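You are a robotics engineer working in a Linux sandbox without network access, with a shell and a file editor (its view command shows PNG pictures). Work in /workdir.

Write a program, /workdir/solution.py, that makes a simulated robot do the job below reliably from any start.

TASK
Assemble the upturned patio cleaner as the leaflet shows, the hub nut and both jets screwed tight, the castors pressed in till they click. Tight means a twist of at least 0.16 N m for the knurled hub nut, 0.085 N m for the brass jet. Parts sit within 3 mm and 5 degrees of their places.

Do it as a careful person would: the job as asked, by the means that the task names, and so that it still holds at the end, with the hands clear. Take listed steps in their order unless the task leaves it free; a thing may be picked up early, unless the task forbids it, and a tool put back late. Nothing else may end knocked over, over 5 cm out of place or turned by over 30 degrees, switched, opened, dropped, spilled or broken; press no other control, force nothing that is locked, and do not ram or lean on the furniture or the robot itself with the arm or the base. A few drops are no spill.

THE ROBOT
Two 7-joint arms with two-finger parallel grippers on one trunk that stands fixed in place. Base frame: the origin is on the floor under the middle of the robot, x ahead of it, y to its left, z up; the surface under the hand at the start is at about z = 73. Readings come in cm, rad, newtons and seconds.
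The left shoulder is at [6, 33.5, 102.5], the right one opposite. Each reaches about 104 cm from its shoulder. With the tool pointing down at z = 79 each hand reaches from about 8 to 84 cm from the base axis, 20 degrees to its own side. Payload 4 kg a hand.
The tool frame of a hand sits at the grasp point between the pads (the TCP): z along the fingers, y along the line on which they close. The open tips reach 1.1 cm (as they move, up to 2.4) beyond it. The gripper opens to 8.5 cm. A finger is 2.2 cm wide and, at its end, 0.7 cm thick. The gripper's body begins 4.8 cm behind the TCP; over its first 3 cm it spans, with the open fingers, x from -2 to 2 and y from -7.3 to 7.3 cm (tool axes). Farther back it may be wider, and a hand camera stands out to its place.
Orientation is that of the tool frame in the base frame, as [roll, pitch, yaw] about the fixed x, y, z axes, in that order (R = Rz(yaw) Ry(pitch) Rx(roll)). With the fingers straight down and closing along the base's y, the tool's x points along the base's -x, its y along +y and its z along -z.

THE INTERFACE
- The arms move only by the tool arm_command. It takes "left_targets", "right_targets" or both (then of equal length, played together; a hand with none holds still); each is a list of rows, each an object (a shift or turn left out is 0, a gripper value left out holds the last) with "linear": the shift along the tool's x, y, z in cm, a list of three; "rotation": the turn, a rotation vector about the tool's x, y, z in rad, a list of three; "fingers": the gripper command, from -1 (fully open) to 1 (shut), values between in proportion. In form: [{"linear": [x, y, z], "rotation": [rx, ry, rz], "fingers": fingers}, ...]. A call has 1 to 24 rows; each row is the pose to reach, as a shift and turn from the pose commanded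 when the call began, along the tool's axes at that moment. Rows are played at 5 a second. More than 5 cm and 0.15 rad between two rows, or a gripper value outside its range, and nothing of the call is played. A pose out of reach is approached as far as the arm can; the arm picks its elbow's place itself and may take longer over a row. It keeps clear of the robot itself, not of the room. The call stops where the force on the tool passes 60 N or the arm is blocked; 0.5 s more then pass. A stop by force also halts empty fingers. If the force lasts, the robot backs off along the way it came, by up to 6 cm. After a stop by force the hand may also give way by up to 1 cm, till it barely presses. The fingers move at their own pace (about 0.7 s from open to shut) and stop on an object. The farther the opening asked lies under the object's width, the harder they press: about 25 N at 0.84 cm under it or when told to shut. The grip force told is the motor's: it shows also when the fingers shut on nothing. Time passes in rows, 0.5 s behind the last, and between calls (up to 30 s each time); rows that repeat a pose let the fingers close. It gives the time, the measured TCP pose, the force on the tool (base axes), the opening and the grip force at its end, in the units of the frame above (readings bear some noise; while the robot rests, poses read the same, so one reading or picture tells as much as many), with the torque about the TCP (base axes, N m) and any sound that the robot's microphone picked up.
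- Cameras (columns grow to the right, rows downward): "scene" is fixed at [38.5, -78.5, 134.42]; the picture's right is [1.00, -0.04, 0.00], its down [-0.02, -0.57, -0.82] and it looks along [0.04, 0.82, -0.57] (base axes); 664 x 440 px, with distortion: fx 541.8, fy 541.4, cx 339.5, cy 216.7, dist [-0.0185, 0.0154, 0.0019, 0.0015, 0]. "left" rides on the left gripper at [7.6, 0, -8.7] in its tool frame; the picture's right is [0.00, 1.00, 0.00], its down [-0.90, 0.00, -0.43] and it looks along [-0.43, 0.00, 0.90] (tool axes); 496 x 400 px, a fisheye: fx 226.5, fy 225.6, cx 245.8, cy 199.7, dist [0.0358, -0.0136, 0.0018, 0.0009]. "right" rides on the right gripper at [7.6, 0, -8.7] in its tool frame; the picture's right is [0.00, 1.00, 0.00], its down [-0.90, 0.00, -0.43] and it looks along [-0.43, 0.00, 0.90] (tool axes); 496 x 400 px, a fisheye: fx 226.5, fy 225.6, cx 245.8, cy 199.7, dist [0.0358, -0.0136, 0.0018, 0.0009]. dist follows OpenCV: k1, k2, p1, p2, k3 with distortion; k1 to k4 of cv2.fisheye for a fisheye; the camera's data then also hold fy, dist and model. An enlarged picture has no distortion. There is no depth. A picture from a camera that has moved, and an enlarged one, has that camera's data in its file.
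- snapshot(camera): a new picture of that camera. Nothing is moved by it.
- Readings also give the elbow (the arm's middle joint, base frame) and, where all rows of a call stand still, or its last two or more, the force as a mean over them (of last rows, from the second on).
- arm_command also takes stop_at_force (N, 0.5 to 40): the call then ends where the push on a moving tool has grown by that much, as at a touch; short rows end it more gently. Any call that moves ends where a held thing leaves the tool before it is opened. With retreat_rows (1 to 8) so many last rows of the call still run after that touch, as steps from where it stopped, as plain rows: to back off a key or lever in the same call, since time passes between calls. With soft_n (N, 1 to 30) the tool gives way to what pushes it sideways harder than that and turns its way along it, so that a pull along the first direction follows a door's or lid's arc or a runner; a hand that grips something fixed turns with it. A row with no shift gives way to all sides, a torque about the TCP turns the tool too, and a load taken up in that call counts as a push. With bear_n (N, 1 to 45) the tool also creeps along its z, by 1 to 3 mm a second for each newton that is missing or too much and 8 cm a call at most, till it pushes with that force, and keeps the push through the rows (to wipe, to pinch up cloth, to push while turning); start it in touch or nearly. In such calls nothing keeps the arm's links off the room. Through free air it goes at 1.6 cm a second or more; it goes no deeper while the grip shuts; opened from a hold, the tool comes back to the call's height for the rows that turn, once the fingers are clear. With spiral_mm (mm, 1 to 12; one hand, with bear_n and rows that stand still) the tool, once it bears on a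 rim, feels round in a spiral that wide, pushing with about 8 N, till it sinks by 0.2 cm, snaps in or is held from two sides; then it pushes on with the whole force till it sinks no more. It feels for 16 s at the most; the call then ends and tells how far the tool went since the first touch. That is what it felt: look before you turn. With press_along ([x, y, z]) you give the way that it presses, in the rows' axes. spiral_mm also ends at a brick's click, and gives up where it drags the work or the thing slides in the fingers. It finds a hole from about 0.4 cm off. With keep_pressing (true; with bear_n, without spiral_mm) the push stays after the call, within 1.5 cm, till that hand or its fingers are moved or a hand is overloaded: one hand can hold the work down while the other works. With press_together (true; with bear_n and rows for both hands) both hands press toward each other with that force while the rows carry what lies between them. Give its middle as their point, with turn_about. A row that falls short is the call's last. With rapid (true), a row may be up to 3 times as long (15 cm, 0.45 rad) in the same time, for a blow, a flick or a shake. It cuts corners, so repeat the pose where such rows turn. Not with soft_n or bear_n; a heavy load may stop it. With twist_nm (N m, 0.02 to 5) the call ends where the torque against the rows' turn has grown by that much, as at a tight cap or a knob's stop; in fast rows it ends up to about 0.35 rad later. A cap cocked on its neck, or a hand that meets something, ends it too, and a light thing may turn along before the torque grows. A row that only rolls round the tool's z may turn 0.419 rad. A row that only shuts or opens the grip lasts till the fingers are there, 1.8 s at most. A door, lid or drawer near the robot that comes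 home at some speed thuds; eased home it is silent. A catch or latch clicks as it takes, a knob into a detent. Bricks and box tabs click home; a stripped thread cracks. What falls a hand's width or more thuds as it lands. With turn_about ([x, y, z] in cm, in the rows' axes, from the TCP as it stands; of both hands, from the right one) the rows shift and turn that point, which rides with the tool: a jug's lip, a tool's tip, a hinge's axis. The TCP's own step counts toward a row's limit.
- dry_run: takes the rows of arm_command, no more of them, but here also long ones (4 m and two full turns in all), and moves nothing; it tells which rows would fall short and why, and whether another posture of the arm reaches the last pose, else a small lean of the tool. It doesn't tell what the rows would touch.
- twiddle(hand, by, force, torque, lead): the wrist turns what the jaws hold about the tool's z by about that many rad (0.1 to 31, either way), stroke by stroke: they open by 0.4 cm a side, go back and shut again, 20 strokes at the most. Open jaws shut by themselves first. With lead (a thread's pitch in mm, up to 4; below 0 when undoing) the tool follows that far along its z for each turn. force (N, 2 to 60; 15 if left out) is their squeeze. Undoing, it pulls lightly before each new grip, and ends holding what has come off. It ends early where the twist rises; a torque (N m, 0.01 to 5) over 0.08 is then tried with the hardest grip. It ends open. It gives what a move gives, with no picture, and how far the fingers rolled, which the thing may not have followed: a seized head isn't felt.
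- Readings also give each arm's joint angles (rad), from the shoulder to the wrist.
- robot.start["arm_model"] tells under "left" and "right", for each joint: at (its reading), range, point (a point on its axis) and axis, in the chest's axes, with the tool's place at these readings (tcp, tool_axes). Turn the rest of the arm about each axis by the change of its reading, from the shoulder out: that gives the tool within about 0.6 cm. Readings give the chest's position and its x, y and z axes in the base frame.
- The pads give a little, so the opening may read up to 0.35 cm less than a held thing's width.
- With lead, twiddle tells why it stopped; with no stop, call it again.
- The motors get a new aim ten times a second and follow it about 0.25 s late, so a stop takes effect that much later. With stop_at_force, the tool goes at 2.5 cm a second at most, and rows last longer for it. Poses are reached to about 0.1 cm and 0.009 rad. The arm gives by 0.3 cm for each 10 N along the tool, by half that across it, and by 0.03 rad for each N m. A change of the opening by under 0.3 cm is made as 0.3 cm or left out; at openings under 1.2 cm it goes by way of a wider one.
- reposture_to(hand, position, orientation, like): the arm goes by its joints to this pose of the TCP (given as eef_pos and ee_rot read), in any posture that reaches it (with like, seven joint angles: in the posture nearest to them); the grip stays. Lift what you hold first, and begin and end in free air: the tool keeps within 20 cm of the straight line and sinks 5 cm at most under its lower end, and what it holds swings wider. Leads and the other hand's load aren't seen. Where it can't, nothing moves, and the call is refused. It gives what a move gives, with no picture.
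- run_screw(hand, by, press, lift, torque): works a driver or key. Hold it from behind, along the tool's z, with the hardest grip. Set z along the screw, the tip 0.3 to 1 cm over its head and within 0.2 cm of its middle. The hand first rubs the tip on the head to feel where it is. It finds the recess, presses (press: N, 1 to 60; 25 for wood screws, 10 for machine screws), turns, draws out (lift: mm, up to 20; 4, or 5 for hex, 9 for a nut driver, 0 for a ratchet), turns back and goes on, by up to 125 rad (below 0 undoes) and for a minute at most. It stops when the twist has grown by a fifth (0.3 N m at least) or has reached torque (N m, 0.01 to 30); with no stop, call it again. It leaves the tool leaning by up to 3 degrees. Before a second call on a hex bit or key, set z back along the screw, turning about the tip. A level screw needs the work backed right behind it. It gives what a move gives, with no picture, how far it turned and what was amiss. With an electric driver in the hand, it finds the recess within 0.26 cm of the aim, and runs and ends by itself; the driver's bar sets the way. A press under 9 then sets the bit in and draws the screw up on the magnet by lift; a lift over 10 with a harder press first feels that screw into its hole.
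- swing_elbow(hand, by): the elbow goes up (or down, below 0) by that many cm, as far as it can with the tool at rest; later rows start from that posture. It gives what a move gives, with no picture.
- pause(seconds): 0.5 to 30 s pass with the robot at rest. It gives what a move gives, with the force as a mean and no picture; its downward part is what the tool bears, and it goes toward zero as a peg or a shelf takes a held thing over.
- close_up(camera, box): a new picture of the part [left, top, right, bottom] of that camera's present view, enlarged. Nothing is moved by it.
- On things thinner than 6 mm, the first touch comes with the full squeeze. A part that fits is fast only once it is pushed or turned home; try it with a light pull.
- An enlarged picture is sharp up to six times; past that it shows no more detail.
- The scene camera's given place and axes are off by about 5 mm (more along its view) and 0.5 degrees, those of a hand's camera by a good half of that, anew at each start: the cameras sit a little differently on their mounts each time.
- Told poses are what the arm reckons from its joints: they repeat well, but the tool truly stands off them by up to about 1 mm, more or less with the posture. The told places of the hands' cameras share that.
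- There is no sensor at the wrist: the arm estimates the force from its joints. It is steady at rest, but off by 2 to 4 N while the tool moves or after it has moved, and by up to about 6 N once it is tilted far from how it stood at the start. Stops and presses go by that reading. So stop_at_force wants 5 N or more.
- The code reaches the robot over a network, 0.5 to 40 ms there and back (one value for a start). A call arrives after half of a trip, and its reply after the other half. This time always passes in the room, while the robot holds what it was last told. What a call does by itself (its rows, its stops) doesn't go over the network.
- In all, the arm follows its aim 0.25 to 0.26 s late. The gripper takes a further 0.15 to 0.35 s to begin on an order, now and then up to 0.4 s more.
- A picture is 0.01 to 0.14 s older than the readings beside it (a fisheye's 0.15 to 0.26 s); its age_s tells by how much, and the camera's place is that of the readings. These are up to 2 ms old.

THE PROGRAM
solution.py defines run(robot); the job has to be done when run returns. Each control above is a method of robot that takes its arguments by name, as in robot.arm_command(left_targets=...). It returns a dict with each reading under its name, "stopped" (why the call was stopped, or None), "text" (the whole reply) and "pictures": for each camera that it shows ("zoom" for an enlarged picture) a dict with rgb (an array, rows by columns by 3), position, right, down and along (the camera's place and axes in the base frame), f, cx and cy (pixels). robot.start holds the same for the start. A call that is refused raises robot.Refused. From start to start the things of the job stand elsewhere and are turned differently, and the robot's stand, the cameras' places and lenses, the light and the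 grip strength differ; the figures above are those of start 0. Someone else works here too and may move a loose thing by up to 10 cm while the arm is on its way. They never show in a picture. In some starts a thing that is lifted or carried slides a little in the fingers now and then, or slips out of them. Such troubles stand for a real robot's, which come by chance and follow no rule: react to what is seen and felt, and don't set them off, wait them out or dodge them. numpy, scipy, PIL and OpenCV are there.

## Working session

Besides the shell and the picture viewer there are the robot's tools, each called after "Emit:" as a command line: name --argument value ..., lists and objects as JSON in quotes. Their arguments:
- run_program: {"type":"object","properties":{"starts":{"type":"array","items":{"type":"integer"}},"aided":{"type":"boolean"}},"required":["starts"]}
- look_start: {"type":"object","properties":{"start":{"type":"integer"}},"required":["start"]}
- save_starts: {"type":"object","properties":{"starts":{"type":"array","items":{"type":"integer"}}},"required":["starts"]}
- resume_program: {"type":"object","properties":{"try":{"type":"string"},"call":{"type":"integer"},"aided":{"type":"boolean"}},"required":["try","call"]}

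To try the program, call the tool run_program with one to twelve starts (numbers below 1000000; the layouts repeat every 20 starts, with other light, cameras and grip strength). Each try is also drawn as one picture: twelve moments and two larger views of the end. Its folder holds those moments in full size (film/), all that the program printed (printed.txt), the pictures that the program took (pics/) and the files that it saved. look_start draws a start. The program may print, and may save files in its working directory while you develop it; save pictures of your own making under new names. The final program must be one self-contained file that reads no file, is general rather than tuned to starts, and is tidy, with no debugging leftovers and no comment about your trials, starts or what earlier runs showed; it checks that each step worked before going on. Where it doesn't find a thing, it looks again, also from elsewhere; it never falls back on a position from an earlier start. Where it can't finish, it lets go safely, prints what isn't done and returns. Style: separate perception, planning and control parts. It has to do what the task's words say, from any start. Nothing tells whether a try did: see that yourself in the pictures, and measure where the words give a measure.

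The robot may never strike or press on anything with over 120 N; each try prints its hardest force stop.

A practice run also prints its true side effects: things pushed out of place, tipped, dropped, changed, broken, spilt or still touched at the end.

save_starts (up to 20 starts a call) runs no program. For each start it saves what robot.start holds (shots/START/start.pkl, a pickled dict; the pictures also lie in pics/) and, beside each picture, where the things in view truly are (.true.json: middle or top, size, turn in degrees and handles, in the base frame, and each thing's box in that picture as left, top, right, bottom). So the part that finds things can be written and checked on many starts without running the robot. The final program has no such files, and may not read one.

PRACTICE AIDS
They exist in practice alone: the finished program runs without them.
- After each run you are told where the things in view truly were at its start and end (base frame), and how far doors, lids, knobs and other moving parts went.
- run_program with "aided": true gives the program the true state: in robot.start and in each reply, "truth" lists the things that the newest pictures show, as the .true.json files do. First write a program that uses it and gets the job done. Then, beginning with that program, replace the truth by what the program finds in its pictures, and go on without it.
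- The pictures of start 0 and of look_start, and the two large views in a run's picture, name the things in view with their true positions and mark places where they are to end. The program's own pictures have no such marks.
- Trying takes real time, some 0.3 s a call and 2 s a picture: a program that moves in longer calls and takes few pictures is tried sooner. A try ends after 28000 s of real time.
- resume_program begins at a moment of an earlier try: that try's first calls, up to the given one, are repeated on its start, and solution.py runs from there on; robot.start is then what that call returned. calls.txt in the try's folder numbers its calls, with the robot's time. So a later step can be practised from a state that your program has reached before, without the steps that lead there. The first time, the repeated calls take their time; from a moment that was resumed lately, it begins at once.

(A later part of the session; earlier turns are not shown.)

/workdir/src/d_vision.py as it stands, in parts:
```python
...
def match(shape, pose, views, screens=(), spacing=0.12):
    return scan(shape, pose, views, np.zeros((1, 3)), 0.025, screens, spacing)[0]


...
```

Emit:
run_program --starts '[0,1,2,3,4,5]' --aided true

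```text
start 0: the program ran to its end; ended at 1391 s after 791 calls; force stops 0; side effects: none; picture: runs/016_start0/film.png
truly, at the start (base frame, cm): patio cleaner deck middle [41.2, 3.1, 75.9], turned 98.0 degrees; ball bearing middle [60.4, 9.0, 73.6], turned 40.0 degrees; seal collar middle [34.2, 20.8, 73.4], turned 63.0 degrees; spray bar middle [47.0, 21.3, 73.6], turned -2.0 degrees; knurled hub nut middle [38.1, 27.3, 73.7], turned -142.0 degrees; castor middle [30.7, -19.6, 74.0], turned -117.0 degrees; castor middle [62.2, -30.5, 74.0], turned 167.0 degrees; castor middle [59.3, -17.4, 74.1], turned 159.0 degrees; castor middle [42.2, -26.0, 74.0], turned 144.0 degrees; brass jet middle [60.4, -10.6, 73.8], turned 171.0 degrees; brass jet middle [60.0, -2.6, 73.8], turned 112.0 degrees; grease tin middle [53.5, 32.3, 73.8], turned -75.0 degrees; cup seal middle [49.8, -33.8, 73.4], turned -90.0 degrees; hollow dowel middle [56.5, -34.0, 73.6], turned -90.0 degrees; cup seal middle [42.9, -34.1, 73.4], turned -90.0 degrees; brown mailer right inner wall middle [38.7, 33.7, 73.1], turned to -0.0 degrees (shut 90.0, open 0.0)
truly, at the end (base frame, cm): patio cleaner deck middle [41.3, 3.1, 75.9], turned 98.0 degrees; ball bearing middle [41.3, 3.1, 74.8], turned 53.0 degrees; seal collar middle [41.3, 3.1, 75.9], turned 49.0 degrees; spray bar middle [41.3, 3.1, 76.9], turned -85.0 degrees; knurled hub nut middle [41.3, 3.1, 78.3], turned -139.0 degrees; castor middle [30.7, -19.6, 74.0], turned -117.0 degrees; castor middle [62.2, -30.5, 74.0], turned 167.0 degrees; castor middle [59.3, -17.4, 74.1], turned 159.0 degrees; castor middle [42.2, -26.0, 74.0], turned 144.0 degrees; brass jet middle [41.9, -4.7, 77.9], turned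 -10.0 degrees; brass jet middle [40.6, 10.9, 77.9], turned -162.0 degrees; alloy pump head middle [36.0, -57.0, 75.5], turned -90.0 degrees; brown mailer front wall middle [31.3, 51.5, 73.1], turned to 0.0 degrees (shut 90.0, open 0.0); brown mailer middle [38.7, 51.5, 73.1], turned -90.0 degrees; brown mailer right front ear middle [31.4, 41.0, 73.1], turned to -0.0 degrees (shut 90.0, open 0.0); seal retainer middle [36.5, -40.2, 73.5], turned -90.0 degrees
truly, parts that move: brown mailer right inner wall turns from 90 (shut) to 0 (open) degrees: -0 at the start, -0 to -0 on the way, -0 at the end; brown mailer right wall top turns from 90 (shut) to 0 (open) degrees: -0 at the start, -0 to -0 on the way, -0 at the end; brown mailer right outer wall turns from 90 (shut) to 0 (open) degrees: -0 at the start, -0 to -0 on the way, -0 at the end; brown mailer right front ear turns from 90 (shut) to 0 (open) degrees: -0 at the start, -0 to -0 on the way, -0 at the end; brown mailer right lid wing turns from 90 (shut) to 0 (open) degrees: 0 at the start, 0 to 0 on the way, 0 at the end; brown mailer right back ear turns from 90 (shut) to 0 (open) degrees: 0 at the start, 0 to 0 on the way, 0 at the end; brown mailer front wall turns from 90 (shut) to 0 (open) degrees: 0 at the start, 0 to 0 on the way, 0 at the end; brown mailer left front ear turns from 90 (shut) to 0 (open) degrees: -0 at the start, -0 to -0 on the way, -0 at the end
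[280] Setback: the brass jet doesn't sit right
[414] Setback: no brass jet is to be seen
[474] Setback: no brass jet is to be seen
[540] Setback: the brass jet isn't where it was seen
[601] Setback: no brass jet is to be seen
[667] Setback: the brass jet isn't where it was seen
[728] Setback: there is no way to take the brass jet
[788] Setback: no brass jet is to be seen
[791] Not done: brass jet, castor, castor, castor, castor

start 1: the program ran to its end; ended at 1327 s after 864 calls; force stops 0; side effects: none; picture: runs/016_start1/film.png
truly, at the start (base frame, cm): patio cleaner deck middle [48.0, 8.5, 75.9], turned -90.0 degrees; ball bearing middle [51.6, 25.3, 73.6], turned -64.0 degrees; seal collar middle [45.7, 41.0, 73.4], turned -101.0 degrees; spray bar middle [49.2, 31.8, 73.6], turned 2.0 degrees; knurled hub nut middle [37.6, 26.0, 73.7], turned -135.0 degrees; castor middle [36.1, -10.2, 74.3], turned -11.0 degrees; castor middle [33.3, -17.3, 74.0], turned -159.0 degrees; castor middle [30.8, -1.6, 74.0], turned -105.0 degrees; castor middle [59.1, -9.2, 74.2], turned 154.0 degrees; brass jet middle [32.1, 10.5, 73.8], turned 63.0 degrees; brass jet middle [50.2, -19.1, 73.8], turned -130.0 degrees; hollow dowel middle [56.5, -24.0, 73.6], turned -90.0 degrees; cup seal middle [49.8, -23.8, 73.4], turned -90.0 degrees; cup seal middle [42.9, -24.1, 73.4], turned -90.0 degrees; grease tin middle [53.5, 42.3, 73.8], turned -75.0 degrees; leaflet middle [78.1, 1.6, 86.3], turned -90.0 degrees
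truly, at the end (base frame, cm): patio cleaner deck middle [48.0, 8.5, 75.9], turned -90.0 degrees; ball bearing middle [48.0, 8.5, 74.8], turned -80.0 degrees; seal collar middle [48.0, 8.5, 75.9], turned -144.0 degrees; spray bar middle [48.0, 8.5, 76.9], turned -94.0 degrees; knurled hub nut middle [48.0, 8.5, 78.3], turned -149.0 degrees; castor middle [36.1, -10.2, 74.3], turned -11.0 degrees; castor middle [33.3, -17.3, 74.0], turned -159.0 degrees; castor middle [30.8, -1.6, 74.0], turned -105.0 degrees; castor middle [59.1, -9.2, 74.2], turned 154.0 degrees; brass jet middle [47.3, 0.8, 78.3], turned -45.0 degrees; brass jet middle [48.5, 16.3, 77.9], turned 130.0 degrees; alloy pump head middle [36.0, -47.0, 75.5], turned -90.0 degrees; brown mailer right front ear middle [31.4, 51.0, 73.1], turned to -0.0 degrees (shut 90.0, open 0.0); brown mailer right outer wall middle [38.7, 49.8, 73.1], turned to -0.0 degrees (shut 90.0, open 0.0); brown mailer right wall top middle [38.7, 46.7, 73.1], turned to -0.0 degrees (shut 90.0, open 0.0); brown mailer right inner wall middle [38.7, 43.7, 73.1], turned to -0.0 degrees (shut 90.0, open 0.0)
truly, parts that move: brown mailer right inner wall turns from 90 (shut) to 0 (open) degrees: -0 at the start, -0 to -0 on the way, -0 at the end; brown mailer right wall top turns from 90 (shut) to 0 (open) degrees: -0 at the start, -0 to -0 on the way, -0 at the end; brown mailer right outer wall turns from 90 (shut) to 0 (open) degrees: -0 at the start, -0 to -0 on the way, -0 at the end; brown mailer right front ear turns from 90 (shut) to 0 (open) degrees: -0 at the start, -0 to -0 on the way, -0 at the end; brown mailer right back ear turns from 90 (shut) to 0 (open) degrees: 0 at the start, 0 to 0 on the way, 0 at the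 end; brown mailer right lid wing turns from 90 (shut) to 0 (open) degrees: 0 at the start, 0 to 0 on the way, 0 at the end; brown mailer front wall turns from 90 (shut) to 0 (open) degrees: 0 at the start, 0 to 0 on the way, 0 at the end; brown mailer lid turns from 90 (shut) to 0 (open) degrees: -0 at the start, -0 to -0 on the way, -0 at the end
[179] Setback: the hub nut isn't where it was seen
[425] Setback: the brass jet doesn't sit right
[488] Setback: there is no way to take the brass jet
[547] Setback: no brass jet is to be seen
[615] Setback: the brass jet isn't where it was seen
[675] Setback: no brass jet is to be seen
[734] Setback: there is no way to take the brass jet
[802] Setback: the brass jet isn't where it was seen
[862] Setback: there is no way to take the brass jet
[864] Not done: brass jet, castor, castor, castor, castor

start 2: the program ran to its end; ended at 842 s after 369 calls; force stops 0; side effects: none; picture: runs/016_start2/film.png
truly, at the start (base frame, cm): patio cleaner deck middle [49.4, 0.4, 75.9], turned -86.0 degrees; ball bearing middle [46.6, 16.3, 73.6], turned -97.0 degrees; seal collar middle [36.6, 25.7, 73.4], turned -150.0 degrees; spray bar middle [55.4, 21.9, 73.6], turned 1.0 degrees; knurled hub nut middle [30.8, 12.8, 73.7], turned -49.0 degrees; castor middle [30.5, 4.8, 74.0], turned 128.0 degrees; castor middle [30.9, -2.5, 74.0], turned -45.0 degrees; castor middle [29.5, -10.9, 74.0], turned 126.0 degrees; castor middle [41.6, -26.0, 74.0], turned -146.0 degrees; brass jet middle [33.3, -27.2, 73.8], turned 42.0 degrees; brass jet middle [63.2, -16.3, 73.8], turned -128.0 degrees; cup seal middle [49.8, -33.8, 73.4], turned -90.0 degrees; cup seal middle [42.9, -34.1, 73.4], turned -90.0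 degrees; hollow dowel middle [56.5, -34.0, 73.6], turned -90.0 degrees; cup seal middle [36.8, -33.6, 73.4], turned -90.0 degrees; seal retainer middle [49.7, -40.4, 73.5], turned -90.0 degrees
truly, at the end (base frame, cm): patio cleaner deck middle [49.5, 0.3, 75.9], turned -86.0 degrees; ball bearing middle [49.5, 0.3, 74.8], turned -107.0 degrees; seal collar middle [49.5, 0.3, 75.9], turned -174.0 degrees; spray bar middle [49.5, 0.4, 76.9], turned -89.0 degrees; knurled hub nut middle [49.5, 0.3, 78.3], turned -68.0 degrees; castor middle [30.5, 4.8, 74.0], turned 128.0 degrees; castor middle [30.9, -2.5, 74.0], turned -45.0 degrees; castor middle [29.5, -10.9, 74.0], turned 126.0 degrees; castor middle [41.6, -26.0, 74.0], turned -146.0 degrees; brass jet middle [49.6, -7.4, 78.0], turned -108.0 degrees; brass jet middle [49.4, 8.2, 77.9], turned 102.0 degrees; cup seal middle [49.8, -33.8, 73.4], turned -90.0 degrees; hollow dowel middle [56.5, -34.0, 73.6], turned -90.0 degrees; cup seal middle [42.9, -34.1, 73.4], turned -90.0 degrees; brown mailer front wall middle [31.3, 51.5, 73.1], turned to 0.0 degrees (shut 90.0, open 0.0); cup seal middle [36.8, -33.6, 73.4], turned -90.0 degrees
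truly, parts that move: brown mailer right inner wall turns from 90 (shut) to 0 (open) degrees: -0 at the start, -0 to -0 on the way, -0 at the end; brown mailer right wall top turns from 90 (shut) to 0 (open) degrees: -0 at the start, -0 to -0 on the way, -0 at the end; brown mailer right front ear turns from 90 (shut) to 0 (open) degrees: -0 at the start, -0 to -0 on the way, -0 at the end; brown mailer right outer wall turns from 90 (shut) to 0 (open) degrees: -0 at the start, -0 to -0 on the way, -0 at the end; brown mailer right lid wing turns from 90 (shut) to 0 (open) degrees: 0 at the start, 0 to 0 on the way, 0 at the end; brown mailer right back ear turns from 90 (shut) to 0 (open) degrees: 0 at the start, 0 to 0 on the way, 0 at the end; brown mailer front wall turns from 90 (shut) to 0 (open) degrees: 0 at the start, 0 to 0 on the way, 0 at the end; brown mailer left front ear turns from 90 (shut) to 0 (open) degrees: -0 at the start, -0 to -0 on the way, -0 at the end
[367] Setback: the right hand fell short
[369] Setback: the right arm can't reach its pose
[369] Setback: the right arm can't reach its pose
[369] Setback: the right arm can't reach its pose
[369] Setback: the right arm can't reach its pose
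[369] Setback: the right arm can't reach its pose
[369] Setback: the right arm can't reach its pose
[369] Setback: the right arm can't reach its pose
[369] Setback: the right arm can't reach its pose
[369] Not done: brass jet, castor, castor, castor, castor

start 3: the program ran to its end; ended at 652 s after 562 calls; force stops 0; side effects: none; picture: runs/016_start3/film.png
truly, at the start (base frame, cm): patio cleaner deck middle [55.9, 4.6, 75.9], turned -88.0 degrees; ball bearing middle [62.7, 26.3, 73.6], turned 109.0 degrees; seal collar middle [33.3, -3.6, 73.4], turned -65.0 degrees; spray bar middle [50.2, 26.6, 73.6], turned -175.0 degrees; knurled hub nut middle [37.0, 2.1, 73.7], turned -65.0 degrees; castor middle [64.4, -19.0, 74.0], turned 71.0 degrees; castor middle [40.4, 18.2, 74.0], turned 178.0 degrees; castor middle [54.6, -19.9, 74.0], turned 85.0 degrees; castor middle [39.3, -15.8, 74.0], turned -20.0 degrees; brass jet middle [46.4, -19.3, 73.8], turned 112.0 degrees; brass jet middle [67.3, -9.9, 73.8], turned 140.0 degrees; grease tin middle [58.5, 37.3, 73.8], turned -75.0 degrees; brown mailer right inner wall middle [43.7, 38.7, 73.1], turned to -0.0 degrees (shut 90.0, open 0.0); brown mailer right wall top middle [43.7, 41.7, 73.1], turned to -0.0 degrees (shut 90.0, open 0.0); brown mailer right outer wall middle [43.7, 44.8, 73.1], turned to -0.0 degrees (shut 90.0, open 0.0); brown mailer right back ear middle [51.0, 46.0, 73.1], turned to 0.0 degrees (shut 90.0, open 0.0)
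truly, at the end (base frame, cm): patio cleaner deck middle [55.9, 4.6, 75.9], turned -88.0 degrees; ball bearing middle [55.9, 4.6, 74.8], turned 87.0 degrees; seal collar middle [55.9, 4.6, 75.9], turned -33.0 degrees; spray bar middle [51.8, 18.4, 73.6], turned -178.0 degrees; knurled hub nut middle [37.0, 2.1, 73.7], turned -65.0 degrees; castor middle [64.4, -19.0, 74.0], turned 71.0 degrees; castor middle [40.4, 18.2, 74.0], turned 178.0 degrees; castor middle [54.6, -19.9, 74.0], turned 85.0 degrees; castor middle [39.3, -15.8, 74.0], turned -20.0 degrees; brass jet middle [46.4, -19.3, 73.8], turned 112.0 degrees; brass jet middle [67.3, -9.9, 73.8], turned 140.0 degrees; alloy pump head middle [41.0, -52.0, 75.5], turned -90.0 degrees; brown mailer right front ear middle [36.4, 46.0, 73.1], turned to -0.0 degrees (shut 90.0, open 0.0); brown mailer front wall middle [36.3, 56.5, 73.1], turned to 0.0 degrees (shut 90.0, open 0.0); brown mailer right outer wall middle [43.7, 44.8, 73.1], turned to -0.0 degrees (shut 90.0, open 0.0); brown mailer middle [43.7, 56.5, 73.1], turned -90.0 degrees
truly, parts that move: brown mailer right inner wall turns from 90 (shut) to 0 (open) degrees: -0 at the start, -0 to -0 on the way, -0 at the end; brown mailer right wall top turns from 90 (shut) to 0 (open) degrees: -0 at the start, -0 to -0 on the way, -0 at the end; brown mailer right outer wall turns from 90 (shut) to 0 (open) degrees: -0 at the start, -0 to -0 on the way, -0 at the end; brown mailer right back ear turns from 90 (shut) to 0 (open) degrees: 0 at the start, 0 to 0 on the way, 0 at the end; brown mailer right front ear turns from 90 (shut) to 0 (open) degrees: -0 at the start, -0 to -0 on the way, -0 at the end; brown mailer front wall turns from 90 (shut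) to 0 (open) degrees: 0 at the start, 0 to 0 on the way, 0 at the end; brown mailer right lid wing turns from 90 (shut) to 0 (open) degrees: 0 at the start, 0 to 0 on the way, 0 at the end
[143] Setback: the spray bar left the fingers
[204] Setback: there is no way to take the spray bar
[263] Setback: there is no way to take the spray bar
[322] Setback: there is no way to take the spray bar
[381] Setback: there is no way to take the spray bar
[440] Setback: there is no way to take the spray bar
[499] Setback: there is no way to take the spray bar
[559] Setback: there is no way to take the spray bar
[562] Not done: spray bar, hub nut, brass jet, brass jet, castor, castor, castor, castor

start 4: the program ran to its end; ended at 1172 s after 717 calls; force stops 0; side effects: none; picture: runs/016_start4/film.png
truly, at the start (base frame, cm): patio cleaner deck middle [43.7, 8.4, 75.9], turned -90.0 degrees; ball bearing middle [35.4, 34.2, 73.6], turned -16.0 degrees; seal collar middle [40.5, 28.5, 73.4], turned 24.0 degrees; spray bar middle [27.9, 28.7, 73.6], turned -97.0 degrees; knurled hub nut middle [54.9, 34.0, 73.7], turned 27.0 degrees; castor middle [28.7, -8.4, 74.0], turned 135.0 degrees; castor middle [23.5, 5.6, 74.0], turned 126.0 degrees; castor middle [25.1, 14.1, 74.0], turned -141.0 degrees; castor middle [51.4, -6.5, 76.2], turned -67.0 degrees; brass jet middle [24.7, -1.8, 73.8], turned -9.0 degrees; brass jet middle [58.6, 5.1, 73.8], turned 33.0 degrees; grease tin middle [48.5, 42.3, 73.8], turned -75.0 degrees; leaflet middle [73.7, 1.4, 86.3], turned -87.0 degrees; hollow dowel middle [51.5, -24.0, 73.6], turned -90.0 degrees; brown mailer right lid wing middle [48.4, 51.8, 73.1], turned to 0.0 degrees (shut 90.0, open 0.0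); brown mailer right inner wall middle [33.7, 43.7, 73.1], turned to -0.0 degrees (shut 90.0, open 0.0)
truly, at the end (base frame, cm): patio cleaner deck middle [43.6, 8.3, 75.9], turned -90.0 degrees; ball bearing middle [43.6, 8.3, 74.8], turned -19.0 degrees; seal collar middle [43.6, 8.3, 75.9], turned 14.0 degrees; spray bar middle [43.6, 8.3, 76.9], turned -93.0 degrees; knurled hub nut middle [43.6, 8.3, 78.3], turned -2.0 degrees; castor middle [28.7, -8.4, 74.0], turned 135.0 degrees; castor middle [23.5, 5.6, 74.0], turned 126.0 degrees; castor middle [25.1, 14.1, 74.0], turned -141.0 degrees; castor middle [51.4, -6.5, 76.2], turned -67.0 degrees; brass jet middle [43.2, 0.5, 77.9], turned -47.0 degrees; brass jet middle [43.9, 16.1, 78.3], turned -168.0 degrees; alloy pump head middle [31.0, -47.0, 75.5], turned -90.0 degrees; brown mailer right outer wall middle [33.7, 49.8, 73.1], turned to -0.0 degrees (shut 90.0, open 0.0); brown mailer right wall top middle [33.7, 46.7, 73.1], turned to -0.0 degrees (shut 90.0, open 0.0); brown mailer right front ear middle [26.4, 51.0, 73.1], turned to -0.0 degrees (shut 90.0, open 0.0); brown mailer right inner wall middle [33.7, 43.7, 73.1], turned to -0.0 degrees (shut 90.0, open 0.0)
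truly, parts that move: brown mailer right lid wing turns from 90 (shut) to 0 (open) degrees: 0 at the start, 0 to 0 on the way, 0 at the end; brown mailer right inner wall turns from 90 (shut) to 0 (open) degrees: -0 at the start, -0 to -0 on the way, -0 at the end; brown mailer right back ear turns from 90 (shut) to 0 (open) degrees: 0 at the start, 0 to 0 on the way, 0 at the end; brown mailer right wall top turns from 90 (shut) to 0 (open) degrees: -0 at the start, -0 to -0 on the way, -0 at the end; brown mailer right outer wall turns from 90 (shut) to 0 (open) degrees: -0 at the start, -0 to -0 on the way, -0 at the end; brown mailer right front ear turns from 90 (shut) to 0 (open) degrees: -0 at the start, -0 to -0 on the way, -0 at the end
[348] Setback: the brass jet doesn't sit right
[353] Setback: the brass jet isn't where it was seen
[414] Setback: no brass jet is to be seen
[473] Setback: no brass jet is to be seen
[532] Setback: no brass jet is to be seen
[596] Setback: the brass jet isn't where it was seen
[655] Setback: no brass jet is to be seen
[714] Setback: no brass jet is to be seen
[717] Not done: brass jet, castor, castor, castor, castor

start 5: the program ran to its end; ended at 1707 s after 1055 calls; force stops 0; side effects: none; picture: runs/016_start5/film.png
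truly, at the start (base frame, cm): patio cleaner deck middle [48.0, 8.5, 75.9], turned -90.0 degrees; ball bearing middle [63.3, 8.0, 73.6], turned 168.0 degrees; seal collar middle [66.8, 31.2, 73.4], turned -114.0 degrees; spray bar middle [36.7, 31.2, 73.6], turned 135.0 degrees; knurled hub nut middle [30.8, 16.1, 73.7], turned -38.0 degrees; castor middle [29.7, 1.6, 74.0], turned 16.0 degrees; castor middle [29.7, -8.9, 74.0], turned 10.0 degrees; castor middle [63.5, -8.4, 74.0], turned 111.0 degrees; castor middle [39.5, -6.1, 76.2], turned -112.0 degrees; brass jet middle [40.6, -16.0, 73.8], turned -20.0 degrees; brass jet middle [54.7, -14.9, 73.8], turned -122.0 degrees; grease tin middle [53.5, 42.3, 73.8], turned -75.0 degrees; brown mailer right inner wall middle [38.7, 43.7, 73.1], turned to -0.0 degrees (shut 90.0, open 0.0); brown mailer right lid wing middle [53.4, 51.8, 73.1], turned to 0.0 degrees (shut 90.0, open 0.0); brown mailer right back ear middle [46.0, 51.0, 73.1], turned to 0.0 degrees (shut 90.0, open 0.0); brown mailer right wall top middle [38.7, 46.7, 73.1], turned to -0.0 degrees (shut 90.0, open 0.0)
truly, at the end (base frame, cm): patio cleaner deck middle [48.2, 8.5, 75.9], turned -90.0 degrees; ball bearing middle [48.2, 8.5, 74.8], turned 152.0 degrees; seal collar middle [48.2, 8.6, 75.9], turned -143.0 degrees; spray bar middle [48.2, 8.5, 76.9], turned 86.0 degrees; knurled hub nut middle [48.2, 8.5, 78.3], turned -48.0 degrees; castor middle [57.5, -1.7, 76.9], turned -151.0 degrees; castor middle [38.5, 19.0, 76.9], turned 73.0 degrees; castor middle [58.7, 18.4, 76.9], turned 0.0 degrees; castor middle [53.9, -3.4, 74.0], turned -67.0 degrees; brass jet middle [48.7, 16.3, 77.9], turned 165.0 degrees; brass jet middle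 [47.7, 0.7, 77.9], turned -3.0 degrees; alloy pump head middle [36.0, -47.0, 75.5], turned -90.0 degrees; brown mailer right front ear middle [31.4, 51.0, 73.1], turned to -0.0 degrees (shut 90.0, open 0.0); brown mailer right outer wall middle [38.7, 49.8, 73.1], turned to -0.0 degrees (shut 90.0, open 0.0); brown mailer right wall top middle [38.7, 46.7, 73.1], turned to -0.0 degrees (shut 90.0, open 0.0); brown mailer right inner wall middle [38.7, 43.7, 73.1], turned to -0.0 degrees (shut 90.0, open 0.0)
truly, parts that move: brown mailer right inner wall turns from 90 (shut) to 0 (open) degrees: -0 at the start, -0 to -0 on the way, -0 at the end; brown mailer right lid wing turns from 90 (shut) to 0 (open) degrees: 0 at the start, 0 to 0 on the way, 0 at the end; brown mailer right back ear turns from 90 (shut) to 0 (open) degrees: 0 at the start, 0 to 0 on the way, 0 at the end; brown mailer right wall top turns from 90 (shut) to 0 (open) degrees: -0 at the start, -0 to -0 on the way, -0 at the end; brown mailer right outer wall turns from 90 (shut) to 0 (open) degrees: -0 at the start, -0 to -0 on the way, -0 at the end; brown mailer right front ear turns from 90 (shut) to 0 (open) degrees: -0 at the start, -0 to -0 on the way, -0 at the end; brown mailer front wall turns from 90 (shut) to 0 (open) degrees: 0 at the start, 0 to 0 on the way, 0 at the end
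[233] Setback: the brass jet isn't where it was seen
[453] Setback: the castor doesn't sit right
[617] Setback: the castor can't be lined up with its seat
[753] Setback: there is no way to take the castor
[815] Setback: there is no way to take the castor
[874] Setback: there is no way to take the castor
[933] Setback: there is no way to take the castor
[992] Setback: there is no way to take the castor
[1052] Setback: there is no way to take the castor
[1055] Not done: castor
```

```bash
cd /workdir; cat > tools/lg.sh <<'E'
# lg.sh DIR FROM TO
awk -v a=$2 -v b=$3 '{ if (match($0,/^\[[0-9]+/)) n=substr($0,2,RLENGTH-1)+0; if (n>=a && n<=b) print }' /workdir/runs/$1/log.txt | sed 's/stopped in row \([0-9]*\) ([a-z]* hand): the force on the tool changed.*/TOUCH r\1/; s/the twist at the wrist rose to the torque asked for/TIGHT/; s/arm_command //; s/stop_at_force/sf/; s/ \+/ /g; s/ [0-9]*s c[-0-9]*\]/]/' | cut -c1-${4:-200}
E
sh tools/lg.sh 016_start5 225 760
```

```text
[229] part brass jet s0.86 [ 0.06 0.05 0. -0. -0. 0. ]
[230] TRUE brass jet [ 44.8 -14.7 73.8] -129.0 tilt 90
[233] part brass jet s0.86 [0. 0. 0. 0. 0. 0.]
[233] *** Setback: the brass jet isn't where it was seen
[297] seat s0.61 [-0.07 0.06 0.1 -0.01 -0. -0. ] deckz 73.00 | deck s0.65 [-0.02 0. -0.04 0. ]
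[297] seat s0.58 [ 0.18 -0.09 0.29 -0. -0.01 -0.01] deckz 73.18 | deck s0.65 [-0.02 0. -0.04 0. ]
[297] seat s0.66 [-0.09 0.07 0.22 0.02 0.01 0. ] deckz 73.12 | deck s0.65 [-0.02 0. -0.04 0. ]
[297] survey True votes 0.66 
 deck 48.1,8.5,75.7 90 s0.58 
 castor rack 47.1,-8.2,74.1 -0 s0.86 
 brass jet 40.7,-16.1,73.8 -20 s0.59 
 brass jet 45.0,-14.8,73.8 -129 s0.57 
 castor 29.9,1.5,73.9 -165 s0.76 
 castor 29.9,-9.0,74.0 -171 s0.73 
 castor 63.6,-8.5,74.0 -70 s0.65 
 castor 39.7,-6.1,76.0 67 s0.60
[297] CHOOSE brass jet [ 44.98 -14.79 73.8 ] left cost 2.43 grasp 1.51 spare 1.4 pick tilt 35d camyaw 141 place tilt 54u camyaw -119 [48.11 0.73 76.62] seat
[301] part brass jet s0.76 [ 0.02 0.05 0.01 -0. -0. -0. ]
[305] part brass jet s0.75 [-0.01 0.04 -0. 0. 0. -0. ]
[315] held s0.85 [ 0.01 -0.04 -0.04 0.01 0.02 -0.01] gap [1.84]
[317] seat s0.71 [-0.05 0.01 -0.02 0. -0. 0. ] deckz 72.95 | deck s0.56 [ 0.09 -0.06 0.07 -0. ]
[320] held s0.86 [-0.03 -0.01 -0.03 0. -0.01 0. ] gap [1.84]
[322] seat s0.65 [-0.06 -0.01 -0.02 0. 0. 0.01] deckz 72.95 | deck s0.55 [ 0.03 0. 0.03 -0. ]
[324] release [0.02 0.04 0.3 ] F [4.3, 0.9, 4.2]
[325] TRUE brass jet [48.1 0.6 78.1] 0.0 tilt 1
[329] seat s0.58 [-0.1 -0.07 -0. -0. 0. 0. ] deckz 72.97 | deck s0.53 [ 0.03 -0.02 0.03 0. ]
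[329] stance brass jet [-0.05 0.09 0.19] lean 0.017 yaw 150 s0.87
[337] seat s0.56 [-0.16 0.06 0.01 -0. -0. -0.02] deckz 73.00 | deck s0.65 [ 0.14 0.12 0.03 -0. ]
[337] stance brass jet [0.05 0.11 0.25] lean 0.033 yaw 151 s0.83
[340] twiddle {'by': 14.0} [48.06, 0.77, 81.02] F [2.7, 2.1, 1.3] gap 0.91 fingers rolled: 11.519 | strokes: 5 | stopped: the grip shut on nothing
[345] seat s0.56 [-0.17 0.03 0.03 0. -0. -0.02] deckz 73.04 | deck s0.64 [ 0.17 -0.07 -0.01 0. ]
[345] stance brass jet [0.03 0.11 0. ] lean 0.030 yaw -151 s0.83
[348] TRUE brass jet [48.1 0.7 77.7] 6.0 tilt 2
[348] twiddle {'by': 14.0} [48.21, 0.82, 80.85] F [2.2, 2.0, 0.8] gap 0.91 fingers rolled: 7.086 | strokes: 4 | stopped: the grip shut on nothing
[353] seat s0.60 [-0.17 0.02 0.03 -0. -0. -0.02] deckz 73.03 | deck s0.66 [ 0.14 -0.02 -0.03 0. ]
[353] stance brass jet [ 0.03 0.13 -0.12] lean 0.024 yaw -144 s0.80
[356] twiddle {'by': 14.0} [48.03, 0.73, 80.22] F [2.9, 1.1, 1.4] gap 2.49 fingers rolled: 0.035 | strokes: 2 | stopped: TIGHT
[357] twiddle {'by': 1.0} [47.89, 0.78, 80.13] F [3.4, 1.1, 0.1] gap 2.49 fingers rolled: 0.035 | strokes: 2 | stopped: TIGHT
[362] seat s0.37 [-0.36 0.31 0.03 0. 0. 0. ] deckz 73.05 | deck s0.61 [ 0.27 -0.04 -0.03 -0. ]
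[362] stance brass jet [ 0.22 0. -0.25] lean 0.039 yaw -92 s0.83
[362] *** Fitted: brass jet
[362] CHOOSE brass jet [ 40.71 -16.07 73.8 ] right cost 3.57 grasp 1.51 spare 1.4 pick tilt 35d camyaw -110 place tilt 55u camyaw 75 [47.87 16.66 76.86] seat
[369] part brass jet s0.87 [-0.07 0.04 -0. 0. -0. -0.01]
[373] part brass jet s0.86 [-0. 0.01 -0.01 -0. 0. 0. ]
[381] held s0.87 [ 0.01 0.07 0.03 0.01 0.01 -0. ] gap [1.84]
[382] | deck s0.47 [ 0.38 -0.35 -0.02 -0. ]
[383] seat s0.66 [ 0.41 -0.02 0.05 0. 0. -0.02] deckz 73.05 | deck s0.47 [ 0.38 -0.35 -0.02 -0. ]
[386] held s0.83 [-0.02 -0.02 0.04 0. 0. -0. ] gap [1.84]
[387] | deck s0.48 [-0.39 0.01 -0.06 -0. ]
[388] seat s0.70 [ 0.4 -0.01 0.03 -0. 0. -0.04] deckz 73.03 | deck s0.48 [-0.39 0.01 -0.06 -0. ]
[390] TRUE brass jet [47.8 0.8 78. ] -3.0 tilt 1
[390] release [ 0.05 -0.01 0.35] F [0.0, -1.3, 3.0]
[391] TRUE brass jet [48.5 16.3 78.3] 166.0 tilt 0
[394] | deck s0.45 [-0.4 0.08 -0.02 0. ]
[395] seat s0.49 [ 0.33 0.01 -0.01 0. -0. -0.03] deckz 72.99 | deck s0.45 [-0.4 0.08 -0.02 0. ]
[395] stance brass jet [-0.03 -0.03 0.39] lean 0.011 yaw 136 s0.87
[404] seat s0.46 [ 0.38 -0.12 -0.04 0. -0. -0.04] deckz 72.97 | deck s0.56 [-0.31 -0.05 0.04 -0. ]
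[404] stance brass jet [0.07 0.03 0.47] lean 0.005 yaw 136 s0.84
[407] twiddle {'by': 14.0} [48.72, 16.2, 79.94] F [0.2, -0.1, -0.1] gap 2.49 fingers rolled: 12.444 | strokes: 9
[412] seat s0.38 [ 0.4 -0.14 -0.01 0. 0. -0.04] deckz 73.01 | deck s0.55 [-0.37 0.14 0.03 0. ]
[412] stance brass jet [ 0.07 -0.04 0.1 ] lean 0.003 yaw 125 s0.81
[415] TRUE brass jet [48.7 16.3 77.9] 167.0 tilt 0
[415] twiddle {'by': 14.0} [48.82, 16.29, 80.13] F [-0.1, -0.5, -0.1] gap 2.49 fingers rolled: 4.957 | strokes: 4 | stopped: TIGHT
[416] twiddle {'by': 1.0} [48.86, 16.3, 80.15] F [0.4, -0.7, 0.9] gap 2.49 fingers rolled: 0.035 | strokes: 2 | stopped: TIGHT
[420] | deck s0.49 [-0.42 0.08 0.02 -0. ]
[421] seat s0.46 [ 0.37 -0.03 0.01 -0. 0. -0.04] deckz 73.05 | deck s0.49 [-0.42 0.08 0.02 -0. ]
[421] stance brass jet [-0.01 -0.07 0.03] lean 0.016 yaw -165 s0.83
[421] *** Fitted: brass jet
[421] CHOOSE castor [39.7 -6.15 76.03] right cost 0.51 grasp 0.01 spare 1.4 pick tilt 8d camyaw 157 place tilt 4u camyaw 120 [58.47 -1.53 73.97] seat
[426] part castor s0.65 [ 0.03 -0. -0.03 0. 0.02 -0. ]
[430] part castor s0.70 [ 0.01 0. 0.04 0.01 0. -0. ]
[437] held s0.75 [-0.02 0.05 0. 0.01 -0. 0.02] gap [2.96]
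[439] seat s0.13 [ 0.3 0.17 -0.01 0. -0. -0. ] deckz 72.99 | deck s0.64 [-0.32 0.07 -0.05 -0.06]
[442] held s0.76 [ 0.04 0.02 -0.05 0. -0. -0.01] gap [2.96]
[444] seat s0.09 [ 0.2 0.31 -0. -0. -0. 0. ] deckz 72.99 | deck s0.65 [-0. -0. 0. -0.]
[446] {'sf': 6.0} [56.98, -2.75, 81.92] F [0.0, -0.4, -0.3] gap 2.96 TOUCH r5
[447] {'bear_n': 9.0} [56.97, -2.75, 81.92] F [-1.4, -2.0, 8.4] gap 2.96 
[448] {'bear_n': 9.0, 'spiral_mm': 4.0} [56.22, -2.93, 79.88] F [-1.1, -1.4, 1.1] gap 2.96 the right tool went since the first touch: [-0.75, -0.15, -2.04] | stopped in row 3 (right hand): it sank and
[448] release [-0.11 0.6 -0.05] F [-1.1, -1.4, 1.1]
[449] TRUE castor [55.9 -2.7 76.6] -138.0 tilt 11
[450] TRUE castor [53.9 -3.4 74.1] -67.0 tilt 94
[453] seat s0.11 [ 0.35 0.14 0. -0. -0. 0. ] deckz 72.98 | deck s0.58 [-0. 0. -0.01 0. ]
[453] *** Setback: the castor doesn't sit right
[516] seat s0.49 [ 0. 0.01 0.08 -0.01 0.01 -0. ] deckz 73.00 | deck s0.58 [-0. 0. -0.01 0. ]
[516] seat s0.53 [ 0.01 0.05 -0. 0.01 0. 0. ] deckz 72.92 | deck s0.58 [-0. 0. -0.01 0. ]
[516] seat s0.56 [ 0.01 -0.14 -0.08 -0.01 0.03 -0.01] deckz 72.85 | deck s0.58 [-0. 0. -0.01 0. ]
[516] survey True votes 0.66 
 deck 48.1,8.7,75.7 90 s0.58 
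 castor rack 47.1,-8.2,74.1 -0 s0.86 
 castor 29.9,-9.0,73.9 -170 s0.76 
 castor 29.7,1.6,73.9 -164 s0.69 
 castor 54.1,-3.5,74.0 113 s0.67 
 castor 63.6,-8.5,74.0 -70 s0.65
[516] CHOOSE castor [29.66 1.65 73.94] right cost 2.74 grasp 0.92 spare 1.4 pick tilt 55u camyaw 98 place tilt 38d camyaw -60 [58. -1.25 73.85] seat
[523] part castor s0.83 [ 0.19 -0.1 -0.02 -0.01 -0.01 -0. ]
[527] part castor s0.83 [-0.03 0.01 -0.02 0. 0. 0. ]
[537] held s0.77 [-0. -0.06 -0.01 0.01 0.01 -0.02] gap [3.0]
[539] seat s0.73 [-0.02 0.03 -0.06 0. 0. 0. ] deckz 72.99 | deck s0.64 [ 0.13 -0.08 0.08 -0. ]
[542] held s0.79 [ 0.05 0.01 0. 0.01 -0. 0. ] gap [3.0]
[544] seat s0.64 [-0.01 0.03 -0.03 0. 0. 0. ] deckz 73.02 | deck s0.56 [-0.03 0.01 0.08 -0. ]
[546] {'sf': 6.0} [58.2, -3.3, 81.27] F [1.0, -0.8, -0.8] gap 3.0 TOUCH r5
[547] {'bear_n': 9.0} [58.26, -3.32, 79.57] F [-0.9, -2.8, 10.2] gap 3.0 
[547] release [-0. -0.03 0.2 ] F [-0.9, -2.8, 10.2]
[548] TRUE castor [57.5 -1.7 77. ] -150.0 tilt 0
[552] seat s0.65 [ 0.03 -0.03 0.09 -0. -0. 0. ] deckz 73.01 | deck s0.57 [-0. -0.02 -0.03 0. ]
[552] stance castor [0.01 0.03 0.13] lean 0.007 yaw -60 s0.82
[557] seat s0.63 [ 0.01 -0.02 0.01 -0. 0. 0. ] deckz 72.99 | deck s0.58 [ 0.05 -0.05 -0.07 -0. ]
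[557] stance castor [0.02 0.03 0.09] lean 0.007 yaw -60 s0.70
[560] {'sf': 6.0} [57.55, -1.7, 82.38] F [-0.3, 0.2, 1.1] gap 0.0 TOUCH r8
[561] {'bear_n': 28.0} [57.63, -1.69, 82.25] F [-8.3, -6.4, 27.8] gap 0.0 heard: snap
[567] seat s0.72 [ 0.01 0.02 0.01 -0. 0. 0. ] deckz 73.01 | deck s0.56 [ 0. -0.03 0.01 0.01]
[567] stance castor [ 0.02 0.01 -0.08] lean 0.009 yaw -60 s0.69
[567] *** Fitted: castor
[567] CHOOSE castor [29.87 -8.96 73.94] right cost 3.21 grasp 0.92 spare 1.4 pick tilt 55u camyaw 92 place tilt 38d camyaw 165 [38.39 18.42 73.93] seat
[573] part castor s0.85 [-0.05 -0.01 -0.03 -0.02 -0. -0. ]
[577] part castor s0.84 [ 0.01 0.01 -0.01 -0. 0. 0. ]
[588] held s0.74 [ 0.02 -0.01 0.2 0.03 0.01 -0. ] gap [3.0]
[590] seat s0.64 [ 0.02 0.04 -0.02 -0. -0. 0. ] deckz 73.05 | deck s0.62 [ 0.13 -0.01 0.01 -0. ]
[594] held s0.73 [-0.05 -0. -0.03 -0. -0. 0. ] gap [3.0]
[596] seat s0.67 [ 0.03 0.01 -0.03 -0. -0. 0. ] deckz 73.05 | deck s0.61 [-0.05 -0.06 0.04 -0. ]
[599] held s0.77 [ 0.08 0.02 -0.02 -0. -0. -0. ] gap [3.0]
[601] seat s0.74 [-0.01 0.03 -0.03 -0. -0. 0. ] deckz 73.04 | deck s0.56 [ 0.07 -0.09 0.03 -0. ]
[605] held s0.73 [0.03 0.04 0.01 0.01 0. 0. ] gap [3.0]
[607] seat s0.65 [ 0. 0.03 -0.03 -0. -0. 0. ] deckz 73.06 | deck s0.62 [-0.08 0.07 0.03 0. ]
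[610] held s0.73 [-0.02 -0.02 0.02 -0. 0. -0. ] gap [3.0]
[612] seat s0.67 [ 0.02 0.01 -0.04 -0. -0. 0. ] deckz 73.05 | deck s0.60 [ 0. -0.04 0.03 0. ]
[615] held s0.75 [ 0.03 0.01 0. -0. -0.01 -0. ] gap [3.0]
[617] seat s0.72 [-0. 0.05 -0.03 -0. 0. 0. ] deckz 73.02 | deck s0.56 [ 0.06 -0.12 0.03 -0. ]
[617] *** Setback: the castor can't be lined up with its seat
[626] TRUE castor [ 32. -16. 74.] 31.0 tilt 92
[628] CHOOSE castor [ 32. -15.99 73.88] right cost 2.05 grasp 0.93 spare 1.4 pick tilt 55u camyaw 113 place tilt 37d camyaw 180 [38.62 18.39 73.93] seat
[632] part castor s0.84 [ 0.03 -0.02 0.04 -0.01 0.02 0. ]
[636] part castor s0.83 [-0.01 0.02 -0.01 0. 0. 0. ]
[647] held s0.74 [-0.07 0.02 0.06 0.02 0.01 -0.01] gap [3.0]
[649] seat s0.65 [ 0.01 0.02 -0.03 -0. -0. 0. ] deckz 73.07 | deck s0.62 [-0.07 0.08 0.04 0. ]
[653] held s0.72 [-0.02 -0. -0.02 -0. 0. -0. ] gap [3.0]
[655] seat s0.69 [ 0.02 0. -0.04 -0. -0. -0. ] deckz 73.05 | deck s0.61 [-0.03 -0.05 0.04 0. ]
[658] held s0.74 [-0.01 -0.02 0.03 -0. -0. -0. ] gap [3.0]
[660] seat s0.64 [-0.02 0.04 -0.03 -0. 0. 0. ] deckz 73.00 | deck s0.56 [ 0.07 -0.1 0.01 -0. ]
[662] {'sf': 6.0} [36.84, 19.68, 81.3] F [-1.0, -0.7, 1.5] gap 3.0 TOUCH r5
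[663] {'bear_n': 9.0} [36.87, 19.66, 79.65] F [-2.6, -2.5, 8.5] gap 3.0 
[663] release [ 0.01 -0. 0.29] F [-2.6, -2.5, 8.5]
[664] TRUE castor [38.5 19. 77. ] 74.0 tilt 0
[668] seat s0.75 [ 0.05 -0.02 0.07 -0. 0. -0. ] deckz 73.09 | deck s0.55 [-0.12 0.09 0.07 0.01]
[668] stance castor [0.04 0.03 0.14] lean 0.007 yaw 165 s0.81
[672] | deck s0.50 [-0.03 -0.06 -0.1 -0. ]
[673] seat s0.40 [-0.03 -0.02 0. -0. 0. 0. ] deckz 73.01 | deck s0.50 [-0.03 -0.06 -0.1 -0. ]
[673] stance castor [-0.02 -0.04 0.04] lean 0.006 yaw 164 s0.63
[676] {'sf': 6.0} [38.7, 19.01, 82.38] F [0.7, 0.1, 1.4] gap 0.0 TOUCH r7
[677] {'bear_n': 28.0} [38.81, 19.19, 82.27] F [-2.5, -7.4, 27.5] gap 0.0 
[678] {} [38.59, 18.72, 85.29] F [0.6, -0.7, 0.0] gap 0.0 heard: snap
[682] | deck s0.48 [-0.01 0.04 0.01 0. ]
[683] seat s0.38 [-0.07 0.07 -0. 0. 0. -0. ] deckz 73.01 | deck s0.48 [-0.01 0.04 0.01 0. ]
[683] stance castor [-0.08 -0.09 -0.02] lean 0.006 yaw 163 s0.62
[683] *** Fitted: castor
[683] CHOOSE castor [63.6 -8.54 73.99] right cost 3.03 grasp 0.71 spare 1.4 pick tilt 8u camyaw 20 place tilt 5u camyaw 140 [ 65.6 -18.4 74.07] STOPOVER
[687] part castor s0.77 [-0.08 0.02 0. 0.03 -0. 0.01]
[691] part castor s0.66 [ 0.01 0.01 0.02 -0. 0. 0. ]
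[699] TRUE castor [ 63. -17. 74.] -130.0 tilt 92
[700] CHOOSE castor [ 63.01 -17.01 74.05] left cost 1.96 grasp 0.67 spare 1.4 pick tilt 55u camyaw -47 place tilt 37d camyaw 75 [58.19 18.38 73.95] seat
[709] part castor s0.76 [ 0.09 0.06 -0.08 -0.03 0.01 -0.01]
[713] part castor s0.80 [ 0.06 -0.01 0. 0.04 -0.02 0.01]
[724] held s0.73 [ 0.01 -0. -0.05 0.01 -0. -0. ] gap [3.0]
[726] seat s0.67 [ 0.02 0.01 -0.06 -0. 0. 0. ] deckz 73.13 | deck s0.58 [-0.14 -0.08 0.11 0. ]
[729] held s0.69 [-0.01 0.01 0.01 -0. -0. 0. ] gap [3.0]
[731] seat s0.71 [ 0.03 -0.03 -0.05 -0. 0. 0. ] deckz 73.10 | deck s0.55 [0. 0.05 0.04 0. ]
[733] release [-0.01 -0.03 0.15] F [2.0, 0.8, 4.1]
[734] TRUE castor [58.7 18.4 77. ] 0.0 tilt 0
[738] seat s0.68 [ 0.02 -0.03 0.03 0. 0. -0.01] deckz 73.15 | deck s0.58 [-0.02 0.05 0.07 0. ]
[738] stance castor [-0.02 -0.04 0.08] lean 0.001 yaw 90 s0.75
[743] seat s0.53 [-0.01 0.01 0.01 0. 0. 0. ] deckz 73.06 | deck s0.54 [-0.05 0. -0.11 0. ]
[743] stance castor [-0.07 0.01 -0.02] lean 0.008 yaw 90 s0.63
[746] {'sf': 6.0} [58.72, 18.38, 82.34] F [2.3, 1.1, 0.8] gap 0.0 TOUCH r7
[747] {'bear_n': 28.0} [58.76, 18.33, 82.17] F [-4.0, 3.4, 27.3] gap 0.0 heard: snap
[753] seat s0.50 [ 0.02 -0.02 0.01 0. 0. 0. ] deckz 73.07 | deck s0.54 [-0.01 0.02 -0. -0. ]
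[753] stance castor [-0.06 0.04 -0.13] lean 0.006 yaw 90 s0.63
[753] *** Fitted: castor
[753] *** Setback: there is no way to take the castor
```

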